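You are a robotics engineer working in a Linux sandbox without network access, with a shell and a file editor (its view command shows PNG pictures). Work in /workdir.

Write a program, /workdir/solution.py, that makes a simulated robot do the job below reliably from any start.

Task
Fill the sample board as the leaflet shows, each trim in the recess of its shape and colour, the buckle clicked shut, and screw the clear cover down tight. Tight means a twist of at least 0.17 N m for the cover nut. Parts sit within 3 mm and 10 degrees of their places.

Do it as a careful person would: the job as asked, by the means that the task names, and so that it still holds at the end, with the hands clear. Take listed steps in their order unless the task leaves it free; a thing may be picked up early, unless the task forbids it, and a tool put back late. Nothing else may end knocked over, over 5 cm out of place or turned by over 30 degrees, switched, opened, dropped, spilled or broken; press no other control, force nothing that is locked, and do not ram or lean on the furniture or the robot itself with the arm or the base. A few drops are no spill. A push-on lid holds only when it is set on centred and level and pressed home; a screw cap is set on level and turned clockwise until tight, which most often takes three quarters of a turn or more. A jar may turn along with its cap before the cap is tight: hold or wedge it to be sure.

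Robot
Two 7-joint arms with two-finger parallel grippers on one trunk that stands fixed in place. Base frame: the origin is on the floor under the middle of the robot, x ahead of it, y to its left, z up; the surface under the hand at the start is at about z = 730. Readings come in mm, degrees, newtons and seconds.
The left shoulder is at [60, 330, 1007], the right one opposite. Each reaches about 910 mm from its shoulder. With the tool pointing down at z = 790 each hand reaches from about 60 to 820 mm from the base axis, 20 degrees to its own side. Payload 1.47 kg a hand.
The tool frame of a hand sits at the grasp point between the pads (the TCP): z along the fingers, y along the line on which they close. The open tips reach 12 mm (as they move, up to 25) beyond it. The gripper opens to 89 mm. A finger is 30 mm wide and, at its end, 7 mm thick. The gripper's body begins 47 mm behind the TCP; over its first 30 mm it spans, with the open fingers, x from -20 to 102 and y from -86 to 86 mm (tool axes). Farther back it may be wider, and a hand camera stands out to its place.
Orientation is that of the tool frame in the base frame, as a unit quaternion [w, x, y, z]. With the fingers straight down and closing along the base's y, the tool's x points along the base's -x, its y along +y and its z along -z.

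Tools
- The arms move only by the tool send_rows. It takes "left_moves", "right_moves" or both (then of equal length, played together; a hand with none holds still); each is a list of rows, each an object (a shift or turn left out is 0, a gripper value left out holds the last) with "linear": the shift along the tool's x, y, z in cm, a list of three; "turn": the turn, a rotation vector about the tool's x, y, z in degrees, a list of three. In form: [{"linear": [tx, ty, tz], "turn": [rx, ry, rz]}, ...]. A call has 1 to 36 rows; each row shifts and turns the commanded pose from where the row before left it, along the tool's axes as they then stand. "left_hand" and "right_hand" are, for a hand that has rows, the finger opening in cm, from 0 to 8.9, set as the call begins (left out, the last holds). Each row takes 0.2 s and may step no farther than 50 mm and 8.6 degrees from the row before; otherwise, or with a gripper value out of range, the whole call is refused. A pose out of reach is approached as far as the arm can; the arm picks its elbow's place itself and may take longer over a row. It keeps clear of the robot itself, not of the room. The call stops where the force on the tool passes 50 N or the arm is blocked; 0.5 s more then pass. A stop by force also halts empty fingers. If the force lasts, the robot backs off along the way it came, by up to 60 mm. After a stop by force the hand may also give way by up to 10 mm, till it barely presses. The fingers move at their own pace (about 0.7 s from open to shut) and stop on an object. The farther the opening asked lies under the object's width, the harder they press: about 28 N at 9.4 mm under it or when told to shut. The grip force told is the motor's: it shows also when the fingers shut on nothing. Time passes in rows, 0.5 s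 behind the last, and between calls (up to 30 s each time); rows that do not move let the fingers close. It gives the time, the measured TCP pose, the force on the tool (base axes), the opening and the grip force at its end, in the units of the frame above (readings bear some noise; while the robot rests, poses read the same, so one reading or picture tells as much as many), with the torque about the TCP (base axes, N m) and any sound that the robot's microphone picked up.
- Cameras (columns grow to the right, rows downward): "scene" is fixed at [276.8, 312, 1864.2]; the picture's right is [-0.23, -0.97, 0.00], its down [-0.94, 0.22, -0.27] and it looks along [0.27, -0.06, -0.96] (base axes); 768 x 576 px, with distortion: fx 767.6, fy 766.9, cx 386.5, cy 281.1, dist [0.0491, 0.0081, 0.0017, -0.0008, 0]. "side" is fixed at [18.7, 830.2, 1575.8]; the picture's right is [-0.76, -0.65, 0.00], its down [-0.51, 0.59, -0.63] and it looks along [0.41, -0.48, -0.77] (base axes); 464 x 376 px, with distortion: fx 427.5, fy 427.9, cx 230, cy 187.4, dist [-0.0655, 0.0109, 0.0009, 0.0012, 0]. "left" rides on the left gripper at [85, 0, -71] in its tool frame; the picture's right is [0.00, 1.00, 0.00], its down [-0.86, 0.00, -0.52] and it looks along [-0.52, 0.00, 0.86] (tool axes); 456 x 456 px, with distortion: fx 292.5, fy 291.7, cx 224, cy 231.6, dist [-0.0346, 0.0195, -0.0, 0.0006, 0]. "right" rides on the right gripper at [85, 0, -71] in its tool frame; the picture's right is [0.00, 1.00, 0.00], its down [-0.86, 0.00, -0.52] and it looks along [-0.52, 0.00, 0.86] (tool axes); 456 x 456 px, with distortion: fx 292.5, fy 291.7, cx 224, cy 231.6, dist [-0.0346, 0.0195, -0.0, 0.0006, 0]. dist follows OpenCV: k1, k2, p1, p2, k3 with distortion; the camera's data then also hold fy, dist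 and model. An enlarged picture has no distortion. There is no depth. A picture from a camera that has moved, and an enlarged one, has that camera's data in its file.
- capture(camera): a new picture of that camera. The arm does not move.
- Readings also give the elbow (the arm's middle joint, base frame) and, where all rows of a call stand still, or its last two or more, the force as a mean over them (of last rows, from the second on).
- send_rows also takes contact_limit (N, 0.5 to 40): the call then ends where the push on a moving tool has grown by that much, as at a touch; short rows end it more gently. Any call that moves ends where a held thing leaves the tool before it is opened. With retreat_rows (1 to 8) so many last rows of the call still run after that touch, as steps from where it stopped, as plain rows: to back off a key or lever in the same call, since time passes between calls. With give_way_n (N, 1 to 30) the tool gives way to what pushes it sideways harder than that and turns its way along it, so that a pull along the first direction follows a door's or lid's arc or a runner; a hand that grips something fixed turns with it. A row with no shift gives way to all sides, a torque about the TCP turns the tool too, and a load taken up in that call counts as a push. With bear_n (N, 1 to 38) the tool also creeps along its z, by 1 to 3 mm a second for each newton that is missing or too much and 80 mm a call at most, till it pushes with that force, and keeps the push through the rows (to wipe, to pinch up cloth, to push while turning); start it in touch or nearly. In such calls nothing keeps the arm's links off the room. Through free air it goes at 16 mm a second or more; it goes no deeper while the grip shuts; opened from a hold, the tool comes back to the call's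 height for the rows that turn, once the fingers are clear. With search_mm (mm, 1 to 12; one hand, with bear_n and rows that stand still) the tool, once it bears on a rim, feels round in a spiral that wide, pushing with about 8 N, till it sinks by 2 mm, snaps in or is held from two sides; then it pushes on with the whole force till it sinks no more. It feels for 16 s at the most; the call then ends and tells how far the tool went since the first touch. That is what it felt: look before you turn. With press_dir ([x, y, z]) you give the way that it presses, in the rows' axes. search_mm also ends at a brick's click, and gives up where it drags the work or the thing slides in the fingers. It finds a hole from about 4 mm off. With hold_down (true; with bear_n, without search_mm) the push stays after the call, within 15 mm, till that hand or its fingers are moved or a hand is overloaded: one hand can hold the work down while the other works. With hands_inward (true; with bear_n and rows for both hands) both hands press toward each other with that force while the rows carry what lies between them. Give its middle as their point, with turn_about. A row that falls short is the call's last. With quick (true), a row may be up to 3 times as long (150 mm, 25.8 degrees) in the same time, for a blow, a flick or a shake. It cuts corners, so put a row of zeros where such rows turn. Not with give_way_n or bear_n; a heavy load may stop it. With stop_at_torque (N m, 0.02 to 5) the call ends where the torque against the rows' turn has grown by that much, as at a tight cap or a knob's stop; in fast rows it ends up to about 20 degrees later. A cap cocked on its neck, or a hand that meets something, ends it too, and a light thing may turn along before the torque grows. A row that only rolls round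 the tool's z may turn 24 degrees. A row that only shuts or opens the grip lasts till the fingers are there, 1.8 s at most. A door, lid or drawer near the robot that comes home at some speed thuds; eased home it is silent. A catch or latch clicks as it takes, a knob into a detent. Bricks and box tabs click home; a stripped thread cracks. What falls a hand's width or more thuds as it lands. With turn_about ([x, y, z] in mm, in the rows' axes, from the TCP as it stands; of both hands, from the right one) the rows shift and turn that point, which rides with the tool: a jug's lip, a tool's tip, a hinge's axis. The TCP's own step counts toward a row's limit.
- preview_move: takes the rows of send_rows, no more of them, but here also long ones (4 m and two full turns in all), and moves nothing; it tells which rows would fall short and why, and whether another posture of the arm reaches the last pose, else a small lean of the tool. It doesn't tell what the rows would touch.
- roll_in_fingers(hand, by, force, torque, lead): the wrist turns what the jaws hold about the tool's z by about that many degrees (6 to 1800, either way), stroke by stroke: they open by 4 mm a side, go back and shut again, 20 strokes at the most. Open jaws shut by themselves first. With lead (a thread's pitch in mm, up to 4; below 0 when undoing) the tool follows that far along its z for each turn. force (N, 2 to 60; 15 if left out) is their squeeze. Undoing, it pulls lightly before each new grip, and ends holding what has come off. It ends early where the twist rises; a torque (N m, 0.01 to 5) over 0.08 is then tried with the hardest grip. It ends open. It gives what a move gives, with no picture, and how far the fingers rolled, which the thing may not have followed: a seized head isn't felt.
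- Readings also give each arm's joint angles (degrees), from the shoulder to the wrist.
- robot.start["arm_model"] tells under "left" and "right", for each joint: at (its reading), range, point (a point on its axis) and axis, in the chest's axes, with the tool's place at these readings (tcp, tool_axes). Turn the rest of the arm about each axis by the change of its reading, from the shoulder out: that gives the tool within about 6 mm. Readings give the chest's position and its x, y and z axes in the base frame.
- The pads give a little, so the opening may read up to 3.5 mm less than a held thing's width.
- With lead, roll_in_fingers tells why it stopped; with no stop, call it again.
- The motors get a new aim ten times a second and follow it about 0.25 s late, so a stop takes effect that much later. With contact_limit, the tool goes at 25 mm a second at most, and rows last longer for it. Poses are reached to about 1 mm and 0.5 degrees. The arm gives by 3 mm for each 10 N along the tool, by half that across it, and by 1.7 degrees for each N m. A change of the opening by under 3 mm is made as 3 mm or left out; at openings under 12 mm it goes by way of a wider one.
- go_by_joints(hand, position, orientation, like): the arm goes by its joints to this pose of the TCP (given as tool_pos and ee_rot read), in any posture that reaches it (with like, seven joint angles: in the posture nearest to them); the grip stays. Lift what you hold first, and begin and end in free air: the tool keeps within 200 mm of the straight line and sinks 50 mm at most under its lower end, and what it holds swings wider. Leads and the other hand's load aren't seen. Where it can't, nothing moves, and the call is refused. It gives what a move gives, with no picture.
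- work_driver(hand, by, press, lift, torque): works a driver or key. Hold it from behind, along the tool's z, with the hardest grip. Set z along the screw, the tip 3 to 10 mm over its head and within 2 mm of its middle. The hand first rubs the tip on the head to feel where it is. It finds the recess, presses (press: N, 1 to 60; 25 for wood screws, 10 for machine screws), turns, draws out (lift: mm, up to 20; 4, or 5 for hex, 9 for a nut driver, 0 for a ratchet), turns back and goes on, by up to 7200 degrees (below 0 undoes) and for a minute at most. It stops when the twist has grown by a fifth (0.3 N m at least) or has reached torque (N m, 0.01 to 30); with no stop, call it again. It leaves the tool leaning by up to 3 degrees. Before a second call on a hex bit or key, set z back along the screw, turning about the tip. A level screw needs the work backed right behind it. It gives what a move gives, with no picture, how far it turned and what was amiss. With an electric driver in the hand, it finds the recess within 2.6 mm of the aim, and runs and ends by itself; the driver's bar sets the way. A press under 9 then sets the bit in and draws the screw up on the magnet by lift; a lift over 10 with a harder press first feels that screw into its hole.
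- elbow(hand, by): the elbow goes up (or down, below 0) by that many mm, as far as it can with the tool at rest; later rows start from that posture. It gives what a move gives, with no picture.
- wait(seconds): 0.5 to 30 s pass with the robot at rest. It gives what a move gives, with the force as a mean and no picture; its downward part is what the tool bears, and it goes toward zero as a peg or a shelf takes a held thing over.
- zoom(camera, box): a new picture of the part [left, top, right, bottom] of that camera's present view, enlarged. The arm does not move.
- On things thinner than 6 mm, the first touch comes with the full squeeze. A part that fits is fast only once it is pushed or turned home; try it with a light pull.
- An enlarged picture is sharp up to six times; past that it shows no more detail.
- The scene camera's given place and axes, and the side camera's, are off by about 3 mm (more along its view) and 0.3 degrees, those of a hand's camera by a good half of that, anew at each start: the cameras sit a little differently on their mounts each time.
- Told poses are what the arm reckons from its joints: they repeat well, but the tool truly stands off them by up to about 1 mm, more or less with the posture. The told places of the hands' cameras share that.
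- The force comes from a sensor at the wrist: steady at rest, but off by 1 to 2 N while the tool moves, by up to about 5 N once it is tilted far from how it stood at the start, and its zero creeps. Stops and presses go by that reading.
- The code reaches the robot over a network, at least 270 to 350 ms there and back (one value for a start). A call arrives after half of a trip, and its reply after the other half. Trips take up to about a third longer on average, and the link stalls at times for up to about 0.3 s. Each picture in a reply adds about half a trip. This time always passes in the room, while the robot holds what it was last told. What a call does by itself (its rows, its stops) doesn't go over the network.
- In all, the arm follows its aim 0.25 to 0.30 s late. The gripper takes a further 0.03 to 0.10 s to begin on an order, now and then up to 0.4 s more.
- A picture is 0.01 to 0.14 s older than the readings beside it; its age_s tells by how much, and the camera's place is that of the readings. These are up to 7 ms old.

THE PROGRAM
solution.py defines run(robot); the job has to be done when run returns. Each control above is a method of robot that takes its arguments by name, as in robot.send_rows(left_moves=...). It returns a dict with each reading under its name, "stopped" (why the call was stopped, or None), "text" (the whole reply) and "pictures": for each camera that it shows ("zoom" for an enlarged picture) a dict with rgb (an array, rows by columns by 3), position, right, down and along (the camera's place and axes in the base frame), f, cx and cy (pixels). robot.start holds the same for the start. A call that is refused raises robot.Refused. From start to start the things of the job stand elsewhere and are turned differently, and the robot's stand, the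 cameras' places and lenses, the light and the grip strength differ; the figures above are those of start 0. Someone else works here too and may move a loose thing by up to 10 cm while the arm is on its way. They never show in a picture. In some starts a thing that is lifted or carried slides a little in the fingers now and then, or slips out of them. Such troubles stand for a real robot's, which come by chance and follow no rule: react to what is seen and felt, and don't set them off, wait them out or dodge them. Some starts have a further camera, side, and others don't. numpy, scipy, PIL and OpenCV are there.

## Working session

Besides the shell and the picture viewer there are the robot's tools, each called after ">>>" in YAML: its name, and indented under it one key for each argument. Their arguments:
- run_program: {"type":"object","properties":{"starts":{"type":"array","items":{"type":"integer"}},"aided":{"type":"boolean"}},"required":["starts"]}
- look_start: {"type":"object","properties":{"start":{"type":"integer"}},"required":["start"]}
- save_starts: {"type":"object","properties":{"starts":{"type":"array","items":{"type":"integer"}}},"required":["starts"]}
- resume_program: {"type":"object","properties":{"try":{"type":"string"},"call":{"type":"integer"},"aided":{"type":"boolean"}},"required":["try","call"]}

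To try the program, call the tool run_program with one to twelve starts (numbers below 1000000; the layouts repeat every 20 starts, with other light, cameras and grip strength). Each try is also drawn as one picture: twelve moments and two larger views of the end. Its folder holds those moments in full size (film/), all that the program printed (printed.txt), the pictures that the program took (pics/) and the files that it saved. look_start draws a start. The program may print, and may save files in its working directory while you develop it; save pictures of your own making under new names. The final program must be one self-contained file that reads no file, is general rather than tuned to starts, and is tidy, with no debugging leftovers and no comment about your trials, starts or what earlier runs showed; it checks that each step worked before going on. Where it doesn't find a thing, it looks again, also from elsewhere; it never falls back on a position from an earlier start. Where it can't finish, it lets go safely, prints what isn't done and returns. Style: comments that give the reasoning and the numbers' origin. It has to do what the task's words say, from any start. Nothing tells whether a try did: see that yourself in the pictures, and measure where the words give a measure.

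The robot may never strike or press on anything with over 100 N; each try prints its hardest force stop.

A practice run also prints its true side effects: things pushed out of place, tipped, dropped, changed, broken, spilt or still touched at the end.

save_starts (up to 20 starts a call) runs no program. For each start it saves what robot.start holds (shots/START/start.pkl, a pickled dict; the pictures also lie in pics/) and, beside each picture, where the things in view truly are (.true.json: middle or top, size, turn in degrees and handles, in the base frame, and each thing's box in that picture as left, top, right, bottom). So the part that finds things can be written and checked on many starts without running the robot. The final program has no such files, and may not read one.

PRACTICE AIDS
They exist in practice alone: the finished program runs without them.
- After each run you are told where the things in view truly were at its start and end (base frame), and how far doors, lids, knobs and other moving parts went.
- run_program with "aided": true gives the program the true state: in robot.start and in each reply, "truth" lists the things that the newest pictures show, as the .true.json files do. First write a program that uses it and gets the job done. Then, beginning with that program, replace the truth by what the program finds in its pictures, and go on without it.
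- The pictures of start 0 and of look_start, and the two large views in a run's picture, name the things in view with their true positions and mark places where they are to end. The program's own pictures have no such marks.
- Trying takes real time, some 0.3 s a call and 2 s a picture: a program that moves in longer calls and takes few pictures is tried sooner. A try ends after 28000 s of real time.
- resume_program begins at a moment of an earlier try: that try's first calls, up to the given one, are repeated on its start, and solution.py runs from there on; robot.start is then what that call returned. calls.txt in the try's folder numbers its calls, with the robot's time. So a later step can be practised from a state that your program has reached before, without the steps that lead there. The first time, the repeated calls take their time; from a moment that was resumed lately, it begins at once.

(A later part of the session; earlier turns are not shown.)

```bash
        def height_needed(first, last):
            poses = (between(first, last, share) for share in np.linspace(0, 1, 5))
            return max(pose[2, 3] + 12 - self.bench.headroom(heights, apply(pose, outline))
                       for pose in poses)

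        heights = widen(self.bench.heights(arm.hold and arm.hold.thing), 12)
        outline = np.vstack([hand_points(round(arm.gap)), hand_points(round(gap or arm.gap))])
        if arm.hold:
            outline = np.vstack([outline, apply(arm.hold.pose, arm.hold.thing.shape.points)])
        route = arm.route(arm.aim, goal)
        # Both ends of each stretch rise to what it needs, and the dips between are bridged.
        needs = np.array(list(map(height_needed, route, route[1:])))
        needs = np.maximum(np.r_[needs[0], needs], np.r_[needs, needs[-1]])
        arch = np.minimum(np.maximum.accumulate(needs), np.maximum.accumulate(needs[::-1])[::-1])
        route = [shift(z=max(z - pose[2, 3], 0)) @ pose for pose, z in zip(route, arch)]
        if gap is not None and route[0][2, 3] > arm.aim[2, 3] + 8:
            arm.move(route.pop(0))      # the fingers must not move while they are down among things
        # What slips at speed is flung, and a round thing then rolls far.
        pace = 40 if arm.hold is None else 12 if arm.hold.thing.shape.round else 20
        if not arm.move(*route, goal, pace=pace, gap=gap) or norm((goal - arm.pose)[:3, 3]) > 6:
            arm.feel_hold()
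            raise Setback(f"the {arm.side} hand did not get where it should")

    def hover(self, arm, tool):
        """A pose 45 mm back along the fingers, or higher where things stand in the way."""
        pose, heights = tool @ shift(z=-45), widen(self.bench.heights(), 10)
        room = self.bench.headroom(heights, apply(pose, hand_points(round(arm.gap))))
        return shift(z=max(8 - room, 0)) @ pose

    def squarely(self, pose, yaws):
        """The hand straight down at a pose, at the one of two yaws that is easiest on the wrist."""
        return min((pose @ turn(z=yaw) @ DOWN for yaw in yaws),
                   key=lambda tool: abs(self.fitter.linkage.polar(tool)[3] - 180))

    # ---- looking

    def get_ready(self):
        """Find how the cameras sit on their mounts, and which arm has the board at hand."""
        bench, scene = self.bench, self.cameras[0]
        for arm in self.arms:
            plain = arm.calibrate() > 0.85
            arm.unfold(arm.rest)
            if not plain:
                arm.calibrate()     # now against another background
        self.survey()
        self.arms.sort(key=lambda arm: norm(bench.board[:2, 3] - arm.linkage.shoulder))
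        # The board, measured by the hand, shows how far the scene camera's told pose is off.
        view = scene.look(bench.board[:3, 3], 200)
        as_told = refine([view], BOARD, bench.board, (9, 9, 4, 0, 0, 3), 4.0)
        self.fitter.true_up(self.measure_board(), bench.board)
        if as_told.support > 0.5:
            scene.error = scene.error @ inv(view.pose) @ bench.board @ inv(as_told.pose) @ view.pose
        for thing in bench.known():
            thing.forget()
        self.ready = True

    def overviews(self):
        """Pictures of the table: from the fixed cameras, then from each hand as it sweeps round."""
        for camera in self.cameras:
            yield camera.overview(3)
        for arm in self.arms:
            inward = -np.sign(arm.linkage.shoulder[1])
            for heading, distance in ((-20, 400), (15, 330), (50, 400), (35, 580), (5, 560)):
                station = arm.linkage.from_polar(inward * heading, distance, 230, 180)
                self.travel(arm, station, WIDE_OPEN)
                yield arm.look()

    def survey(self, wanted=None):
        """See what has moved, and go on looking until the board and a wanted thing are found."""
        bench = self.bench
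        self.stand_back()
        for count, view in enumerate(self.overviews()):
            if count == 0:
                bench.recheck(view)
            bench.survey(view)
            if not bench.is_laid_out():
                continue
            if wanted and wanted.pose is None and wanted is not bench.cover:
                wanted.pose = bench.guess_place(view, wanted)
            if wanted is None or wanted.pose is not None:
                return
        if not bench.is_laid_out():
            raise Setback("the board or the rack is nowhere to be seen")
        wanted.not_at.clear()
        raise Setback(f"the {wanted.name} is nowhere to be seen")

    def two_views(self, arm, tool, point, radius, gap=None, leaving=False):
        """Pictures of a place from two rolls of the wrist, 70 degrees apart, which give depth."""
        aside = tool @ turn(z=70 if arm.linkage.polar(tool)[3] > 180 else -70)
        views = []
        for pose in (tool, aside) if leaving else (aside, tool):
            self.travel(arm, self.hover(arm, pose), gap)
            views.append(arm.look(point, radius))
        return views

    def wide_views(self, pose, height):
        """Pictures of a large thing from two opposite sides, in which the camera's tilt cancels."""
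        arm, views = self.fitter, []
        for roll in (270, 90) if arm.wrist > 180 else (90, 270):
            self.travel(arm, arm.over(pose, height, roll), WIDE_OPEN)
            views.append(arm.look())
        return views

    def measure_board(self):
        """Measure the whole board with the fitter's camera; gives the pictures."""
        board = shift(z=-self.bench.board[2, 3]) @ self.bench.board
        views = self.wide_views(board, 190)
        fits = [refine_around([view], BOARD, board, 12, (9, 9, 1, 0, 0, 3), 3.0) for view in views]
        if min(fit.support for fit in fits) < 0.55:
            raise Setback("the board is not where it was")
        self.bench.move_board(between(fits[0].pose, fits[1].pose, 0.5))
        return views

    def locate(self, arm, thing, views):
        """Find a thing's exact pose near where it should lie; in doubt, look from behind too."""
        def search(views):
            views = [view.without(others) for view in views]
            for view in views:
                view.slabs = [(hull(solid), solid[:, 2].max()) for solid in bench.slabs()]
            return find_nearby(views, shape, thing.colour, thing.pose)

        bench, shape = self.bench, thing.shape
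        others = [solid for other in bench.known(thing) for solid in other.solids
                  if other.top > thing.middle[2] and other in bench.parts]
        fit = search(views)
        behind = arm.over(thing.pose, 30, np.clip((arm.wrist + 180) % 360, 20, 340))
        if fit.support < 0.62 and arm.reaches(behind):
            views = views + self.two_views(arm, behind, thing.middle, shape.radius + 35, 70)
            fit = best_of([fit, search(views)])
        # The picture on a recess's floor may pass for a thing, but only for one sunk in the board.
        lowest = BOARD_TOP - RECESS_DEPTH if bench.over_board(fit.pose[:3, 3], shape.radius) else 0
        if fit.support < 0.52 or apply(fit.pose, shape.points)[:, 2].min() < lowest - 3:
            thing.lose()
        thing.pose = fit.pose
        bench.guess_clutter([thing.points])
        if shape is TOGGLE and not overturned(thing):
            thing.pose = cross_hole(views, thing.pose)

    # ---- taking and putting down

    def seize(self, arm, thing, grasp):
        """Come down round a thing, see that it is still there, and shut the jaws."""
        shape = KNOB if thing.shape is COVER else thing.shape
        height = np.ptp(apply(thing.pose, shape.points)[:, 2])
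        self.travel(arm, shift(z=height + 8) @ grasp.tool, grasp.gap)
        arm.move(grasp.tool, pace=4, contact_limit=4)
        if arm.pose[2, 3] > grasp.tool[2, 3] + 2.5:
            raise Setback(f"the fingers met something beside the {thing.name}")
        view = arm.look(apply(thing.pose, shape.middle), shape.radius + 6)
        freedom = (3, 3, 0.2, 0, 0, 0 if shape.round else 3)
        fit = refine_around([view], shape, thing.pose, 2, freedom, 1.0)
        if fit.support < 0.35:      # between the fingers it lies in deep shade
            thing.lose()
        arm.grip(0)
        arm.hold = Hold(thing, squared(shape, inv(arm.pose) @ fit.pose), grasp.width)

    def take(self, arm, thing, grasp):
        self.seize(arm, thing, grasp)
        thing.not_at.clear()
        arm.rise(15, pace=5)
        arm.feel_hold()

    def put_aside(self, arm, goal):
        thing = arm.hold.thing
        self.travel(arm, shift(z=15) @ arm.bringing(goal))
        arm.lower(goal)
        arm.release()
        arm.rise(30)
        # It settles into its nearest rest; it is measured again before it is taken.
        rest = 90 * round(tilt_of(goal) / 90) if thing.shape.round else 0
        yaw = bearing(goal[:3, 2]) if rest else yaw_of(goal)
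        thing.pose = thing.shape.resting(*thing.middle[:2], 0, yaw, rest)

    def fetch(self, thing, seat):
        """Get a thing into the fitter's hand, held so that it can go to a place on the board.

        Gives that place, turned half round if this suits the wrist better and looks the same.
        """
        bench, planner = self.bench, Planner(self.bench, *self.arms)
        measured, seen_closely = None, False
        for _ in range(20):
            arm, part, grasp, goal = planner.next_carry(thing, bench.board @ seat, seen_closely)
            part.failed.append(grasp.tool)      # stays on the list if a setback comes between
            if measured != (arm, part):         # a hand grasps only what its own camera measured
                radius = part.shape.radius + 20
                views = self.two_views(arm, grasp.tool, part.middle, radius, grasp.gap)
                self.locate(arm, part, views)
                part.failed.pop()
                measured, seen_closely = (arm, part), seen_closely or part is thing
                continue
            if goal is None:
                part.failed.clear()
                part.lose("is where no hand can get at it")
            self.take(arm, part, grasp)
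            part.failed.clear()
            if bench.over_board(goal[:3, 3]):
                return inv(bench.board) @ goal
            self.put_aside(arm, goal)
            measured = None
        raise Setback(f"the {thing.name} could not be got ready")

    def empty_hands(self):
        """Put down what a hand holds: the cover where it came from, a part on the bare table."""
        for arm in self.arms:
            if arm.hold is None:
                continue
            thing = arm.hold.thing
            if arm.gap > 1.5:       # otherwise the jaws have shut on nothing
                pose, spots = thing.pose, list(filter(arm.has_handy, self.bench.free_spots(thing)))
                if spots and thing.shape is not COVER:
                    pose = shift(*spots[0] - thing.middle[:2], -thing.floor) @ pose
                with suppress(Setback):
                    self.pass_over(arm, shift(z=20) @ arm.bringing(pose))
                    arm.rise(-25, pace=2, contact_limit=3)
                arm.grip(arm.gap + RELEASE)
            thing.pose, arm.hold = arm.carried(), None
            thing.forget()

    def widen_gap(self, thing):
        """Push the board 25 mm from the rack, with shut fingers beside a thing between the two."""
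        arm, board = self.fitter, self.bench.board
        y = apply(inv(board), thing.middle)[1]
        y = -np.sign(y) * max(thing.shape.radius + 25 - abs(y), 0)
        beside = board @ shift(BOARD_HALF[0] + 10, y, BOARD_TOP - 5 + tip_reach(0))
        tool = self.squarely(beside, (90, -90))
        self.travel(arm, shift(z=20) @ tool, 0)
        self.gap_widened = True     # once only: the board has to stay within 50 mm of its place
        if arm.move(tool, pace=3, contact_limit=3):
            arm.move(shift(*-27 * board[:3, 0]) @ tool, pace=3, contact_limit=12)
            arm.move(shift(*3 * board[:3, 0]) @ arm.aim)
EOF
cat > src/g_job.py <<'EOF'


# ---------------------------------------------------------------- the job

TRIES = 12          # setbacks after which a thing is given up
TIGHT = 0.19        # N m: the 0.17 that is asked, and 0.02 for the sensor's noise
NUT_GRIP = 6 + tip_reach(NUT.width)     # the TCP over a nut's foot, with the tips on its knurl
NUT_GAP = 32        # the open jaws pass round a nut with 5 mm to spare


def is_over_seat(shape, off):
    """The task allows 3 mm and 10 degrees; a third of that is kept for errors of measurement."""
    return norm(off[:2, 3]) < 2 and abs(wrap(yaw_of(off), 180 if shape.round else 360)) < 6


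def sits_home(shape, off):
    """Whether a trim is down in its recess.  On the rim, one side at least lies 3 mm too high."""
    highest = apply(off, shape.points * (1, 1, 0))[:, 2].max()
    return is_over_seat(shape, off) and highest < RECESS_DEPTH / 2 and tilt_of(off) < 6


def fit_in_recess(views, shape, seat):
    """A trim's pose in its recess or on the rim.  Glints on its bevels may mislead a first fit."""
    def fits_from(offsets, reach):
        return [refine(views, shape, shift(*offset) @ seat, freedom, reach, edges=proud_edges)
                for offset in offsets]

    freedom = (3, 3, 2, 6, 6, 0 if shape.round else 6)
    fits = fits_from([(0, 0, 0), (0, 0, 2)], 1.5)
    if best_of(fits).support < 0.65:
        fits += fits_from(arc(1, 0, 315, step=45), 1.0)
    return best_of(fits)


class Job(Handler):
    """The leaflet's steps.  Each one checks its own result and raises Setback if it is wanting."""

    def __init__(self, robot):
        super().__init__(robot)
        bench = self.bench
        self.troubles = (Setback, robot.Refused)
        # For each thing, its step and what has to be done before it.
        self.steps = {trim: (self.seat_trim, []) for trim in bench.trims}
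        self.steps[bench.plug] = self.shut_buckle, [bench.socket]
        self.steps[bench.cover] = self.lay_cover, bench.trims + [bench.plug]
        self.steps.update({nut: (self.screw_down, [bench.cover]) for nut in bench.nuts})

    def next_thing(self):
        for thing, (_, before) in self.steps.items():
            if not thing.done and thing.setbacks < TRIES and all(other.done for other in before):
                return thing
        return None

    def work(self):
        upset = True        # what is known of the bench cannot be trusted
        while thing := self.next_thing():
            step, _ = self.steps[thing]
            try:
                if not self.ready:
                    self.get_ready()
                if upset or thing.pose is None:
                    self.empty_hands()
                    self.survey(thing)
                if thing.setbacks and self.bench.in_gap(thing) and not self.gap_widened:
                    self.widen_gap(thing)
                    self.survey(thing)
                step(thing)
                thing.done, upset = True, False
            except self.troubles as trouble:
                print(f"Setback with the {thing.name}: {trouble}.")
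                thing.setbacks, upset = thing.setbacks + 1, True

    def finish(self):
        for tidy_up in (self.empty_hands, self.stand_back):
            with suppress(*self.troubles):
                tidy_up()
        undone = ", ".join(thing.name for thing in self.steps if not thing.done)
        print(f"Not done: {undone}." if undone else "The board is filled and its cover is tight.")

    # ---- the trims

    def is_seated(self, trim, tool=None):
        """Look closely at a trim in its recess or on it, from over the tool that has let it go."""
        arm, bench = self.fitter, self.bench
        trim.pose = bench.board @ trim.seat
        tool, gap = (arm.over(trim.pose, 30), 60) if tool is None else (tool, None)
        views = self.two_views(arm, tool, trim.middle, 60, gap, leaving=True)
        bench.track_board(views)
        seat = bench.board @ trim.seat
        fit = fit_in_recess(views, trim.shape, seat)
        if fit.support < 0.58:      # an empty recess has under half of its trim's edges
            self.locate(arm, trim, views)
            return False
        trim.pose = cross_hole(views, fit.pose) if trim.shape is TOGGLE else fit.pose
        trim.placed = trim.done = sits_home(trim.shape, inv(seat) @ trim.pose)
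        return trim.done

    def bring_over(self, seat):
        """Hold a thing over its place and measure both from there, so that errors cancel."""
        arm = self.fitter
        self.travel(arm, shift(z=18) @ arm.bringing(self.bench.board @ seat))
        view = arm.look(apply(self.bench.board @ seat, (0, 0, RECESS_DEPTH)), 70)
        self.bench.track_board([view], arm.hold.thing.shape.at(arm.carried()))
        arm.see_hold()

    def slide_off_rim(self, trim):
        """Move a trim that hangs on the rim toward its low side; True if it then sits."""
        arm, off = self.fitter, inv(self.bench.board @ trim.seat) @ trim.pose
        if not (is_over_seat(trim.shape, off) and tilt_of(off) > 2):
            return False
        # 1.3 mm is one and a half times the recess's play.
        downhill = shift(*1.3 * trim.pose[:2, 2] / norm(trim.pose[:2, 2]))
        for grasp in Planner(self.bench, *self.arms).with_room(trim, square_grasps(trim)):
            if arm.reaches(grasp.tool):
                self.seize(arm, trim, grasp)
                arm.move(downhill @ arm.aim @ turn(z=wrap(yaw_of(off), 180)), pace=0.5)
                arm.release()
                return self.is_seated(trim, arm.aim)
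        return False

    def seat_trim(self, trim):
        arm, bench = self.fitter, self.bench
        self.uncover()
        if apart(trim.pose, bench.board @ trim.seat) < 3 and self.is_seated(trim):
            return
        for _ in range(3):
            trim.seat = self.fetch(trim, trim.seat)
            self.bring_over(trim.seat)
            # The rim stops it 3 mm up; finger tips that hold it low stop it on the way down.
            tips = inv(arm.hold.pose)[2, 3] - tip_reach(arm.gap)
            slack = np.clip(RECESS_DEPTH - tips / 2, 1.5, 2.4)
            arm.ease_in(bench.board @ trim.seat, 0.6, slack)
            arm.release()
            if self.is_seated(trim, arm.aim) or any(self.slide_off_rim(trim) for _ in range(2)):
                return
        raise Setback("it does not go into its recess")

    def check_trims(self):
        """Later work may have disturbed a trim: look over them all, and closer where in doubt."""
        views, doubtful = self.measure_board(), []
        for trim in self.bench.trims:
            fit = fit_in_recess(views, trim.shape, trim.pose)
            if fit.support < 0.55 or not sits_home(trim.shape, inv(trim.pose) @ fit.pose):
                doubtful.append(trim)
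        for trim in doubtful:
            trim.placed = trim.done = False
            self.seat_trim(trim)
        if doubtful:
            self.measure_board()

    # ---- the buckle

    def plug_offset(self):
        """Measure how far the plug's middle stands from the socket's."""
        arm, socket, plug = self.fitter, self.bench.socket, self.bench.plug
        buckle = socket.pose @ shift(15, 0, 5)
        tool = arm.over(buckle, 25, arm.wrist)
        views = self.two_views(arm, tool, buckle[:3, 3], 60, gap=70, leaving=True)
        self.bench.track_board(views)
        found = fit_in_recess(views, SOCKET, socket.pose)
        views = [view.without([apply(found.pose, SOCKET.points)], 0.3) for view in views]
        guesses = (found.pose @ shift(out) @ PLUG_HOME for out in range(0, 32, 2))
        fit = best_of(refine(views, PLUG, guess, (3, 1, 0.3, 0, 0, 3), 1.5, found.pose[:3, :3])
                      for guess in guesses)
        if min(found.support, fit.support) < 0.5:
            plug.lose()
        plug.pose = fit.pose
        return (inv(found.pose) @ fit.pose)[0, 3]

    def start_plug(self, plug):
        """Lay the plug before the mouth, where the board sets its height, and slide it in."""
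        arm, bench = self.fitter, self.bench
        before = bench.socket.seat @ shift(SOCKET_HALF + PLUG_HALF + 3, 0, RECESS_DEPTH)
        self.fetch(plug, before)
        self.bring_over(before)
        arm.lower(bench.board @ before, above=12)
        arm.release()
        # The edges of the half-shut fingers come down 4 mm behind its head and push it
        # until the prongs start to bend, 2.5 mm from home.
        behind = bench.board @ before @ shift(PLUG_HALF + FINGER_HALF + 4, 0, 2.5 + tip_reach(14))
        tool, way = self.squarely(behind, (0, 180)), 4 + apart(before, plug.seat) - 2.5
        self.travel(arm, shift(z=12) @ tool, 14)
        if not arm.move(tool, pace=4, contact_limit=4):
            raise Setback("the fingers met something behind the plug")
        arm.move(shift(*-way * behind[:3, 0]) @ tool, pace=3, contact_limit=3)
        plug.pose, plug.placed = bench.board @ plug.seat, True

    def shut_buckle(self, plug):
        """A push would slide the light board away, so the jaws squeeze the buckle end to end."""
        def spanning(gap):
            """The finger at the socket's tail stays in place as the gap shrinks."""
            tool = socket.pose @ shift(gap / 2 - SOCKET_HALF, 0, RECESS_DEPTH + 2 + tip_reach(gap))
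            return self.squarely(tool, (90, -90))

        arm, socket = self.fitter, self.bench.socket
        if not plug.placed:
            self.start_plug(plug)
        length = self.plug_offset() + SOCKET_HALF + PLUG_HALF
        shut = PLUG_HOME[0, 3] + SOCKET_HALF + PLUG_HALF
        if length > WIDE_OPEN - 6:
            plug.placed = False
            raise Setback("it did not enter the socket")
        self.travel(arm, shift(z=20) @ spanning(length), length + 8)
        if not arm.move(spanning(length), pace=3, contact_limit=5):
            raise Setback("the fingers met something beside the buckle")
        arm.sounds = ""
        for gap in np.arange(length, shut, -3):     # the gripper's smallest step
            arm.move(spanning(gap), gap=gap)
        arm.move(spanning(shut), gap=shut - SQUEEZE)
        arm.send([arm.aim] * 3)
        arm.grip(length + 8)
        # Unless they catch, the prongs push the plug out again by 1 to 2.5 mm.
        if self.plug_offset() > PLUG_HOME[0, 3] + (1.0 if "snap" in arm.sounds else 0.35):
            raise Setback("the buckle did not click")
        self.is_seated(socket)      # if the squeeze has lifted it, its own step comes up again

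    # ---- the cover

    def measure_cover(self):
        cover = self.bench.cover
        views = self.wide_views(cover.pose, 160)
        fit = plainer(*(refine_around(views, COVER, cover.pose, 10, freedom, 3.0)
                        for freedom in ((9, 9, 9, 0, 0, 5), ANY_WAY)))
        if fit.support < 0.5:
            cover.lose()
        cover.pose = fit.pose

    def carry_cover(self, goal):
        """Bring the cover 20 mm over a pose or its half turn, which looks the same; gives which."""
        def swing(way):
            first, last = (arm.linkage.polar(pose @ grasp) for pose in way)
            heading, _, _, roll = (last - first)[:4]
            return abs(heading + roll)

        arm, cover, width = self.fitter, self.bench.cover, KNOB.width
        self.measure_cover()
        # With the hand along the cover, its camera sees both long sides of the frame.
        grasp = shift(z=KNOB.free + tip_reach(width)) @ DOWN
        ways = [(cover.pose @ turn(z=first), goal @ turn(z=last))
                for first, last in itertools.product((0, 180), repeat=2)]
        ways = [way for way in ways if all(arm.reaches(pose @ grasp) for pose in way)]
        if not ways:
            raise Setback("the hand cannot get at the cover's knob")
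        cover.pose, goal = min(ways, key=swing)
        self.take(arm, cover, Grasp(cover.pose @ grasp, width, width + 16, "square"))
        self.travel(arm, shift(z=20) @ arm.bringing(goal))
        return goal

    def uncover(self):
        """A cover that has slipped onto the board goes back while there is work under it."""
        bench, arm = self.bench, self.fitter
        if bench.cover_came_from is not None and bench.covered():
            arm.lower(self.carry_cover(bench.cover_came_from))
            arm.release()

    def level_cover(self, seat):
        """Hold the cover level over its seat, even if it turns in the fingers; gives its goal."""
        arm, board = self.fitter, self.bench.board
        for _ in range(4):
            before = arm.hold.pose
            fit = refine([arm.see_hold()], BOARD, board, (3, 3, 0.3, 0, 0, 1))
            goal = (fit.pose if fit.support > 0.6 else board) @ seat
            if norm(rotation_of(inv(before) @ arm.hold.pose)) < 2:      # 5 mm at its ends
                return goal
            self.travel(arm, shift(z=20) @ arm.bringing(goal))
        raise Setback("it keeps turning in the fingers")

    def lay_cover(self, cover):
        arm, bench = self.fitter, self.bench
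        if not bench.covered():
            bench.cover_came_from = cover.pose
        self.check_trims()
        seat = inv(bench.board) @ self.carry_cover(bench.board @ cover.seat)
        # The studs' chamfers catch the holes from 1.9 mm off, which a turn of 0.65 degrees uses up.
        nudges = [turn(z=spin) for spin in (0, 0.5, -0.5, 0, 1, -1)]
        nudges += [shift(*aside) for aside in arc(1.5, 0, 270, step=90)]
        for nudge in nudges:
            goal = self.level_cover(seat)
            if arm.lower(goal @ nudge, above=STUD.height + 3) < 3:
                break
            arm.move(shift(z=20) @ arm.bringing(goal), pace=8)
        else:
            raise Setback("its holes do not find the studs")
        arm.release()
        self.measure_cover()
        # Hung on one stud, its middle would lie 6 mm too high and it would tilt by 2 degrees.
        off = inv(goal) @ cover.pose
        if norm(off[:2, 3]) > 4 or off[2, 3] > 3.5 or tilt_of(off) > 1.2:
            raise Setback("it does not lie on the posts")
        cover.placed = True

    # ---- the nuts

    def set_on_stud(self, nut):
        arm, bench = self.fitter, self.bench
        seat = self.fetch(nut, nut.seat)
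        stud = bench.board @ seat @ shift(z=-COVER_THICK)
        self.travel(arm, arm.bringing(stud @ shift(z=STUD.height + 22)))    # the stud still shows
        view = arm.look(apply(stud, STUD.middle), 20)
        fit = refine_around([view], STUD, stud, 4, (3, 3, 0.3, 0, 0, 0), 1.0)
        if fit.support < 0.45:
            raise Setback("its stud is not where it was")
        arm.see_hold()
        if not arm.ease_in(fit.pose @ shift(z=THREAD_START), step=1.0, slack=3, above=8, push=6):
            raise Setback("it does not go over its stud")
        arm.rise(-3, pace=1, contact_limit=6)
        arm.release()
        nut.placed = True

    def free_rolls(self, nut):
        """The longest range of the wrist's roll over a nut in which the hand meets nothing."""
        def is_free(roll):
            hand = apply(self.fitter.over(nut.pose, NUT_GRIP, roll), hand_points(NUT_GAP))
            return self.bench.headroom(heights, hand) > 0

        heights, rolls = widen(self.bench.heights(nut), 5), range(335, 34, -10)
        ranges = [list(group) for free, group in itertools.groupby(rolls, is_free) if free]
        if max(map(len, ranges), default=0) < 9:    # tightening takes strokes of 80 degrees
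            raise Setback("there is no room to turn it")
        return max(ranges, key=len)

    def grip_nut(self, nut, roll):
        """Wind the open hand back, measure the nut and grip it on its axis.

        Gives the twist that the mere grip puts on it.
        """
        arm, views = self.fitter, []
        for stop in (roll - 70, roll):
            arm.roll(arm.wrist - stop)
            views.append(arm.look(nut.middle, 22))
        guesses = (shift(*nut.pose[:3, 3] + (0, 0, z)) for z in (0, -2, 2, 4))
        fit = best_of(refine(views, NUT, guess, (3, 3, 3, 0, 0, 0)) for guess in guesses)
        if fit.support < 0.5:
            nut.lose()
        nut.pose = fit.pose
        arm.move(arm.over(nut.pose, NUT_GRIP, roll))
        at_rest = arm.moment[2]
        arm.grip(NUT.width - SQUEEZE)
        return arm.moment[2] - at_rest

    def turn_nut(self, angle, pace, torque):
        """Turn the gripped nut and let go; True if the twist rose by that torque on the way."""
        arm = self.fitter
        stopped = not arm.roll(angle, pace, stop_at_torque=float(torque))
        resisted = stopped and "torque" in arm.stopped
        arm.grip(NUT_GAP)
        return resisted

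    def screw_down(self, nut):
        arm = self.fitter
        if not nut.placed:
            self.set_on_stud(nut)
        first, *_, last = self.free_rolls(nut)
        around = arm.over(nut.pose, NUT_GRIP, np.clip(arm.wrist, last, first))
        if apart(arm.aim, around) > 10 or abs(wrap(yaw_of(arm.aim) - yaw_of(around))) > 10:
            self.travel(arm, shift(z=20) @ around, NUT_GAP)
        if not arm.move(around, pace=4, gap=NUT_GAP, contact_limit=5):
            raise Setback("the fingers met something beside it")
        seat = self.bench.board @ nut.seat
        # From the thread's start it is 5.5 turns down to the cover; ten are allowed for.
        for _ in range(10 * 360 // (first - last)):
            self.grip_nut(nut, first)
            height = nut.pose[2, 3] - seat[2, 3]
            if height > 4:
                arm.rise(-1.2)      # the arm's give makes this 4 N, for the thread to take
            # Running free, it takes under 0.04 N m.
            if not self.turn_nut(first - last, 20, 0.08):
                continue
            if height > 2.5:
                print(f"The {nut.name} binds too early; turning it back.")
                self.grip_nut(nut, last + 70)
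                self.turn_nut(last + 70 - first, 20, 0.3)
                continue
            # The pads slip on the knurl near 0.26 N m, which keeps the thread from harm.
            self.grip_nut(nut, first)
            self.turn_nut(80, 4, 0.3)
            # A fresh grip and a slow turn then prove that it bears the twist that is asked.
            preload = self.grip_nut(nut, first)
            if self.turn_nut(60, 2, max(TIGHT - preload, 0.05)):
                return
        raise Setback("it does not come tight")


def run(robot):
    job = Job(robot)
    try:
        job.work()
    finally:
        job.finish()
EOF
cat > /tmp/p.py <<'EOF'
exec(open('dev/sub.py').read())
sub(D,'''WIDE_OPEN = 88.7 ''','''FINGER_HALF = 15.5      # half a finger's width
WIDE_OPEN = 88.7 ''')
sub(D,'''    plate = box((-15.5 - margin, 15.5 + margin), (inner, outer + 7.6), (tip - 42, tip))
''','''    half = FINGER_HALF + margin
    plate = box((-half, half), (inner, outer + 7.6), (tip - 42, tip))
''')
sub(D,'''    tip, pad = tip_reach(gap), gap / 2
    blocks = [(3, (-15.5, 15.5), (pad, pad + 7.6), (tip - 9, tip)),             # finger tip
              (6, (-15.5, 15.5), (pad, pad + 13), (tip - 40, tip - 9)),         # finger
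''','''    tip, pad, half = tip_reach(gap), gap / 2, FINGER_HALF
    # For each block, the points' spacing and its spans in x, y and z.
    blocks = [(3, (-half, half), (pad, pad + 7.6), (tip - 9, tip)),             # finger tip
              (6, (-half, half), (pad, pad + 13), (tip - 40, tip - 9)),         # finger
''')
sub(D,'''    def has_hold(self):
        """Whether the jaws span what they should; pads that give read up to 3.5 mm short."""
        return self.hold is not None and abs(self.gap - self.hold.width) < 4

    def bringing(self, pose):
        """The tool's pose that brings the held thing to a pose."""
        return pose @ inv(self.hold.pose)

    def carried(self):
        """The held thing's pose."""
        return self.pose @ self.hold.pose

    def release(self):
        self.hold.thing.pose, width, self.hold = self.carried(), self.hold.width, None
        self.grip(width + RELEASE)

''','')
open(D,'a').write('''
    # ---- with a thing in the hand

    def bringing(self, pose):
        """The tool's pose that brings the held thing to a pose."""
        return pose @ inv(self.hold.pose)

    def carried(self):
        """The held thing's pose."""
        return self.pose @ self.hold.pose

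    def feel_hold(self):
        """Check that the jaws span what they should; pads that give read up to 3.5 mm short."""
        if self.hold and abs(self.gap - self.hold.width) >= 4:
            raise Setback(f"the {self.hold.thing.name} has slipped")

    def see_hold(self):
        """Measure how the held thing sits; gives the picture."""
        shape = self.hold.thing.shape
        if shape is COVER:
            view = self.look()
            fit = fit_held_cover(view, self.pose, self.carried())
        else:
            view = self.look(apply(self.carried(), shape.middle), shape.radius + 8)
            view.blind[:] = False
            fit = fit_held_part(view, self.pose, self.carried(), shape, self.gap)
        self.feel_hold()
        if fit.support < 0.4:
            raise Setback(f"the {self.hold.thing.name} has slid in the fingers")
        self.hold = self.hold._replace(pose=inv(self.pose) @ fit.pose)
        return view

    def lower(self, pose, above=6.0, push=3.0):
        """Bring the held thing down to a pose, the last few mm slowly; tell how high it stops."""
        if self.aim[2, 3] < self.bringing(pose)[2, 3] + above - 1:
            self.rise(2.5)      # it may be bearing on something, and must not be dragged over it
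        self.move(shift(z=above) @ self.bringing(pose), pace=5, contact_limit=6)
        self.feel_hold()
        self.move(shift(z=-2.5) @ self.bringing(pose), pace=1, contact_limit=push)
        self.feel_hold()
        return self.carried()[2, 3] - pose[2, 3]

    def ease_in(self, pose, step, slack, **how):
        """Lower the held thing into its place, and a step aside if it lands on the rim.

        The jaws centre it, so it is likeliest off along the pads.
        """
        nudges = ((0, 0), (-1, 0), (1, 0), (0, 1), (0, -1), (-2, 0), (2, 0), (0, 0))
        return any(self.lower(shift(*self.aim[:2, :2] @ nudge * step) @ pose, **how) < slack
                   for nudge in nudges)

    def release(self):
        self.hold.thing.pose, width, self.hold = self.carried(), self.hold.width, None
        self.grip(width + RELEASE)
''')
sub(D,'''    def look(self, point=None, radius=None):
''','''    # ---- its camera

    def look(self, point=None, radius=None):
''')
sub(D,'''    def reaches(self, tool):
''','''    # ---- moves

    def reaches(self, tool):
''')
s=open(H).read()
s=s.replace("hook(Handler,'see_hold',lambda r,b,s,arm:","hook(Arm,'see_hold',lambda r,b,arm:").replace("lambda s,arm:arm.hold.pose)","lambda arm:arm.hold.pose)")
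s=s.replace("hook(Handler,'lower',lambda r,b,s,arm,pose","hook(Arm,'lower',lambda r,b,arm,pose")
s=s.replace("_best_of=best_of;","Arm.force=property(lambda s:np.array(H.last.get(s.side+'_wrist_force',(0,0,0))))\n_best_of=best_of;")
open(H,'w').write(s)
EOF
python3 /tmp/p.py; for f in src/*.py; do awk -v f=${f:4:1} 'length>100{print f NR":"$0}' $f; done; grep -n "has_hold\|self.lower\|self.see_hold\|self.feel_hold\|self.ease_in" src/[efg]*.py dev/h1.py dev/e4.py; dev/build.sh dev/h1.py
```

```text
2448 solution.py
```

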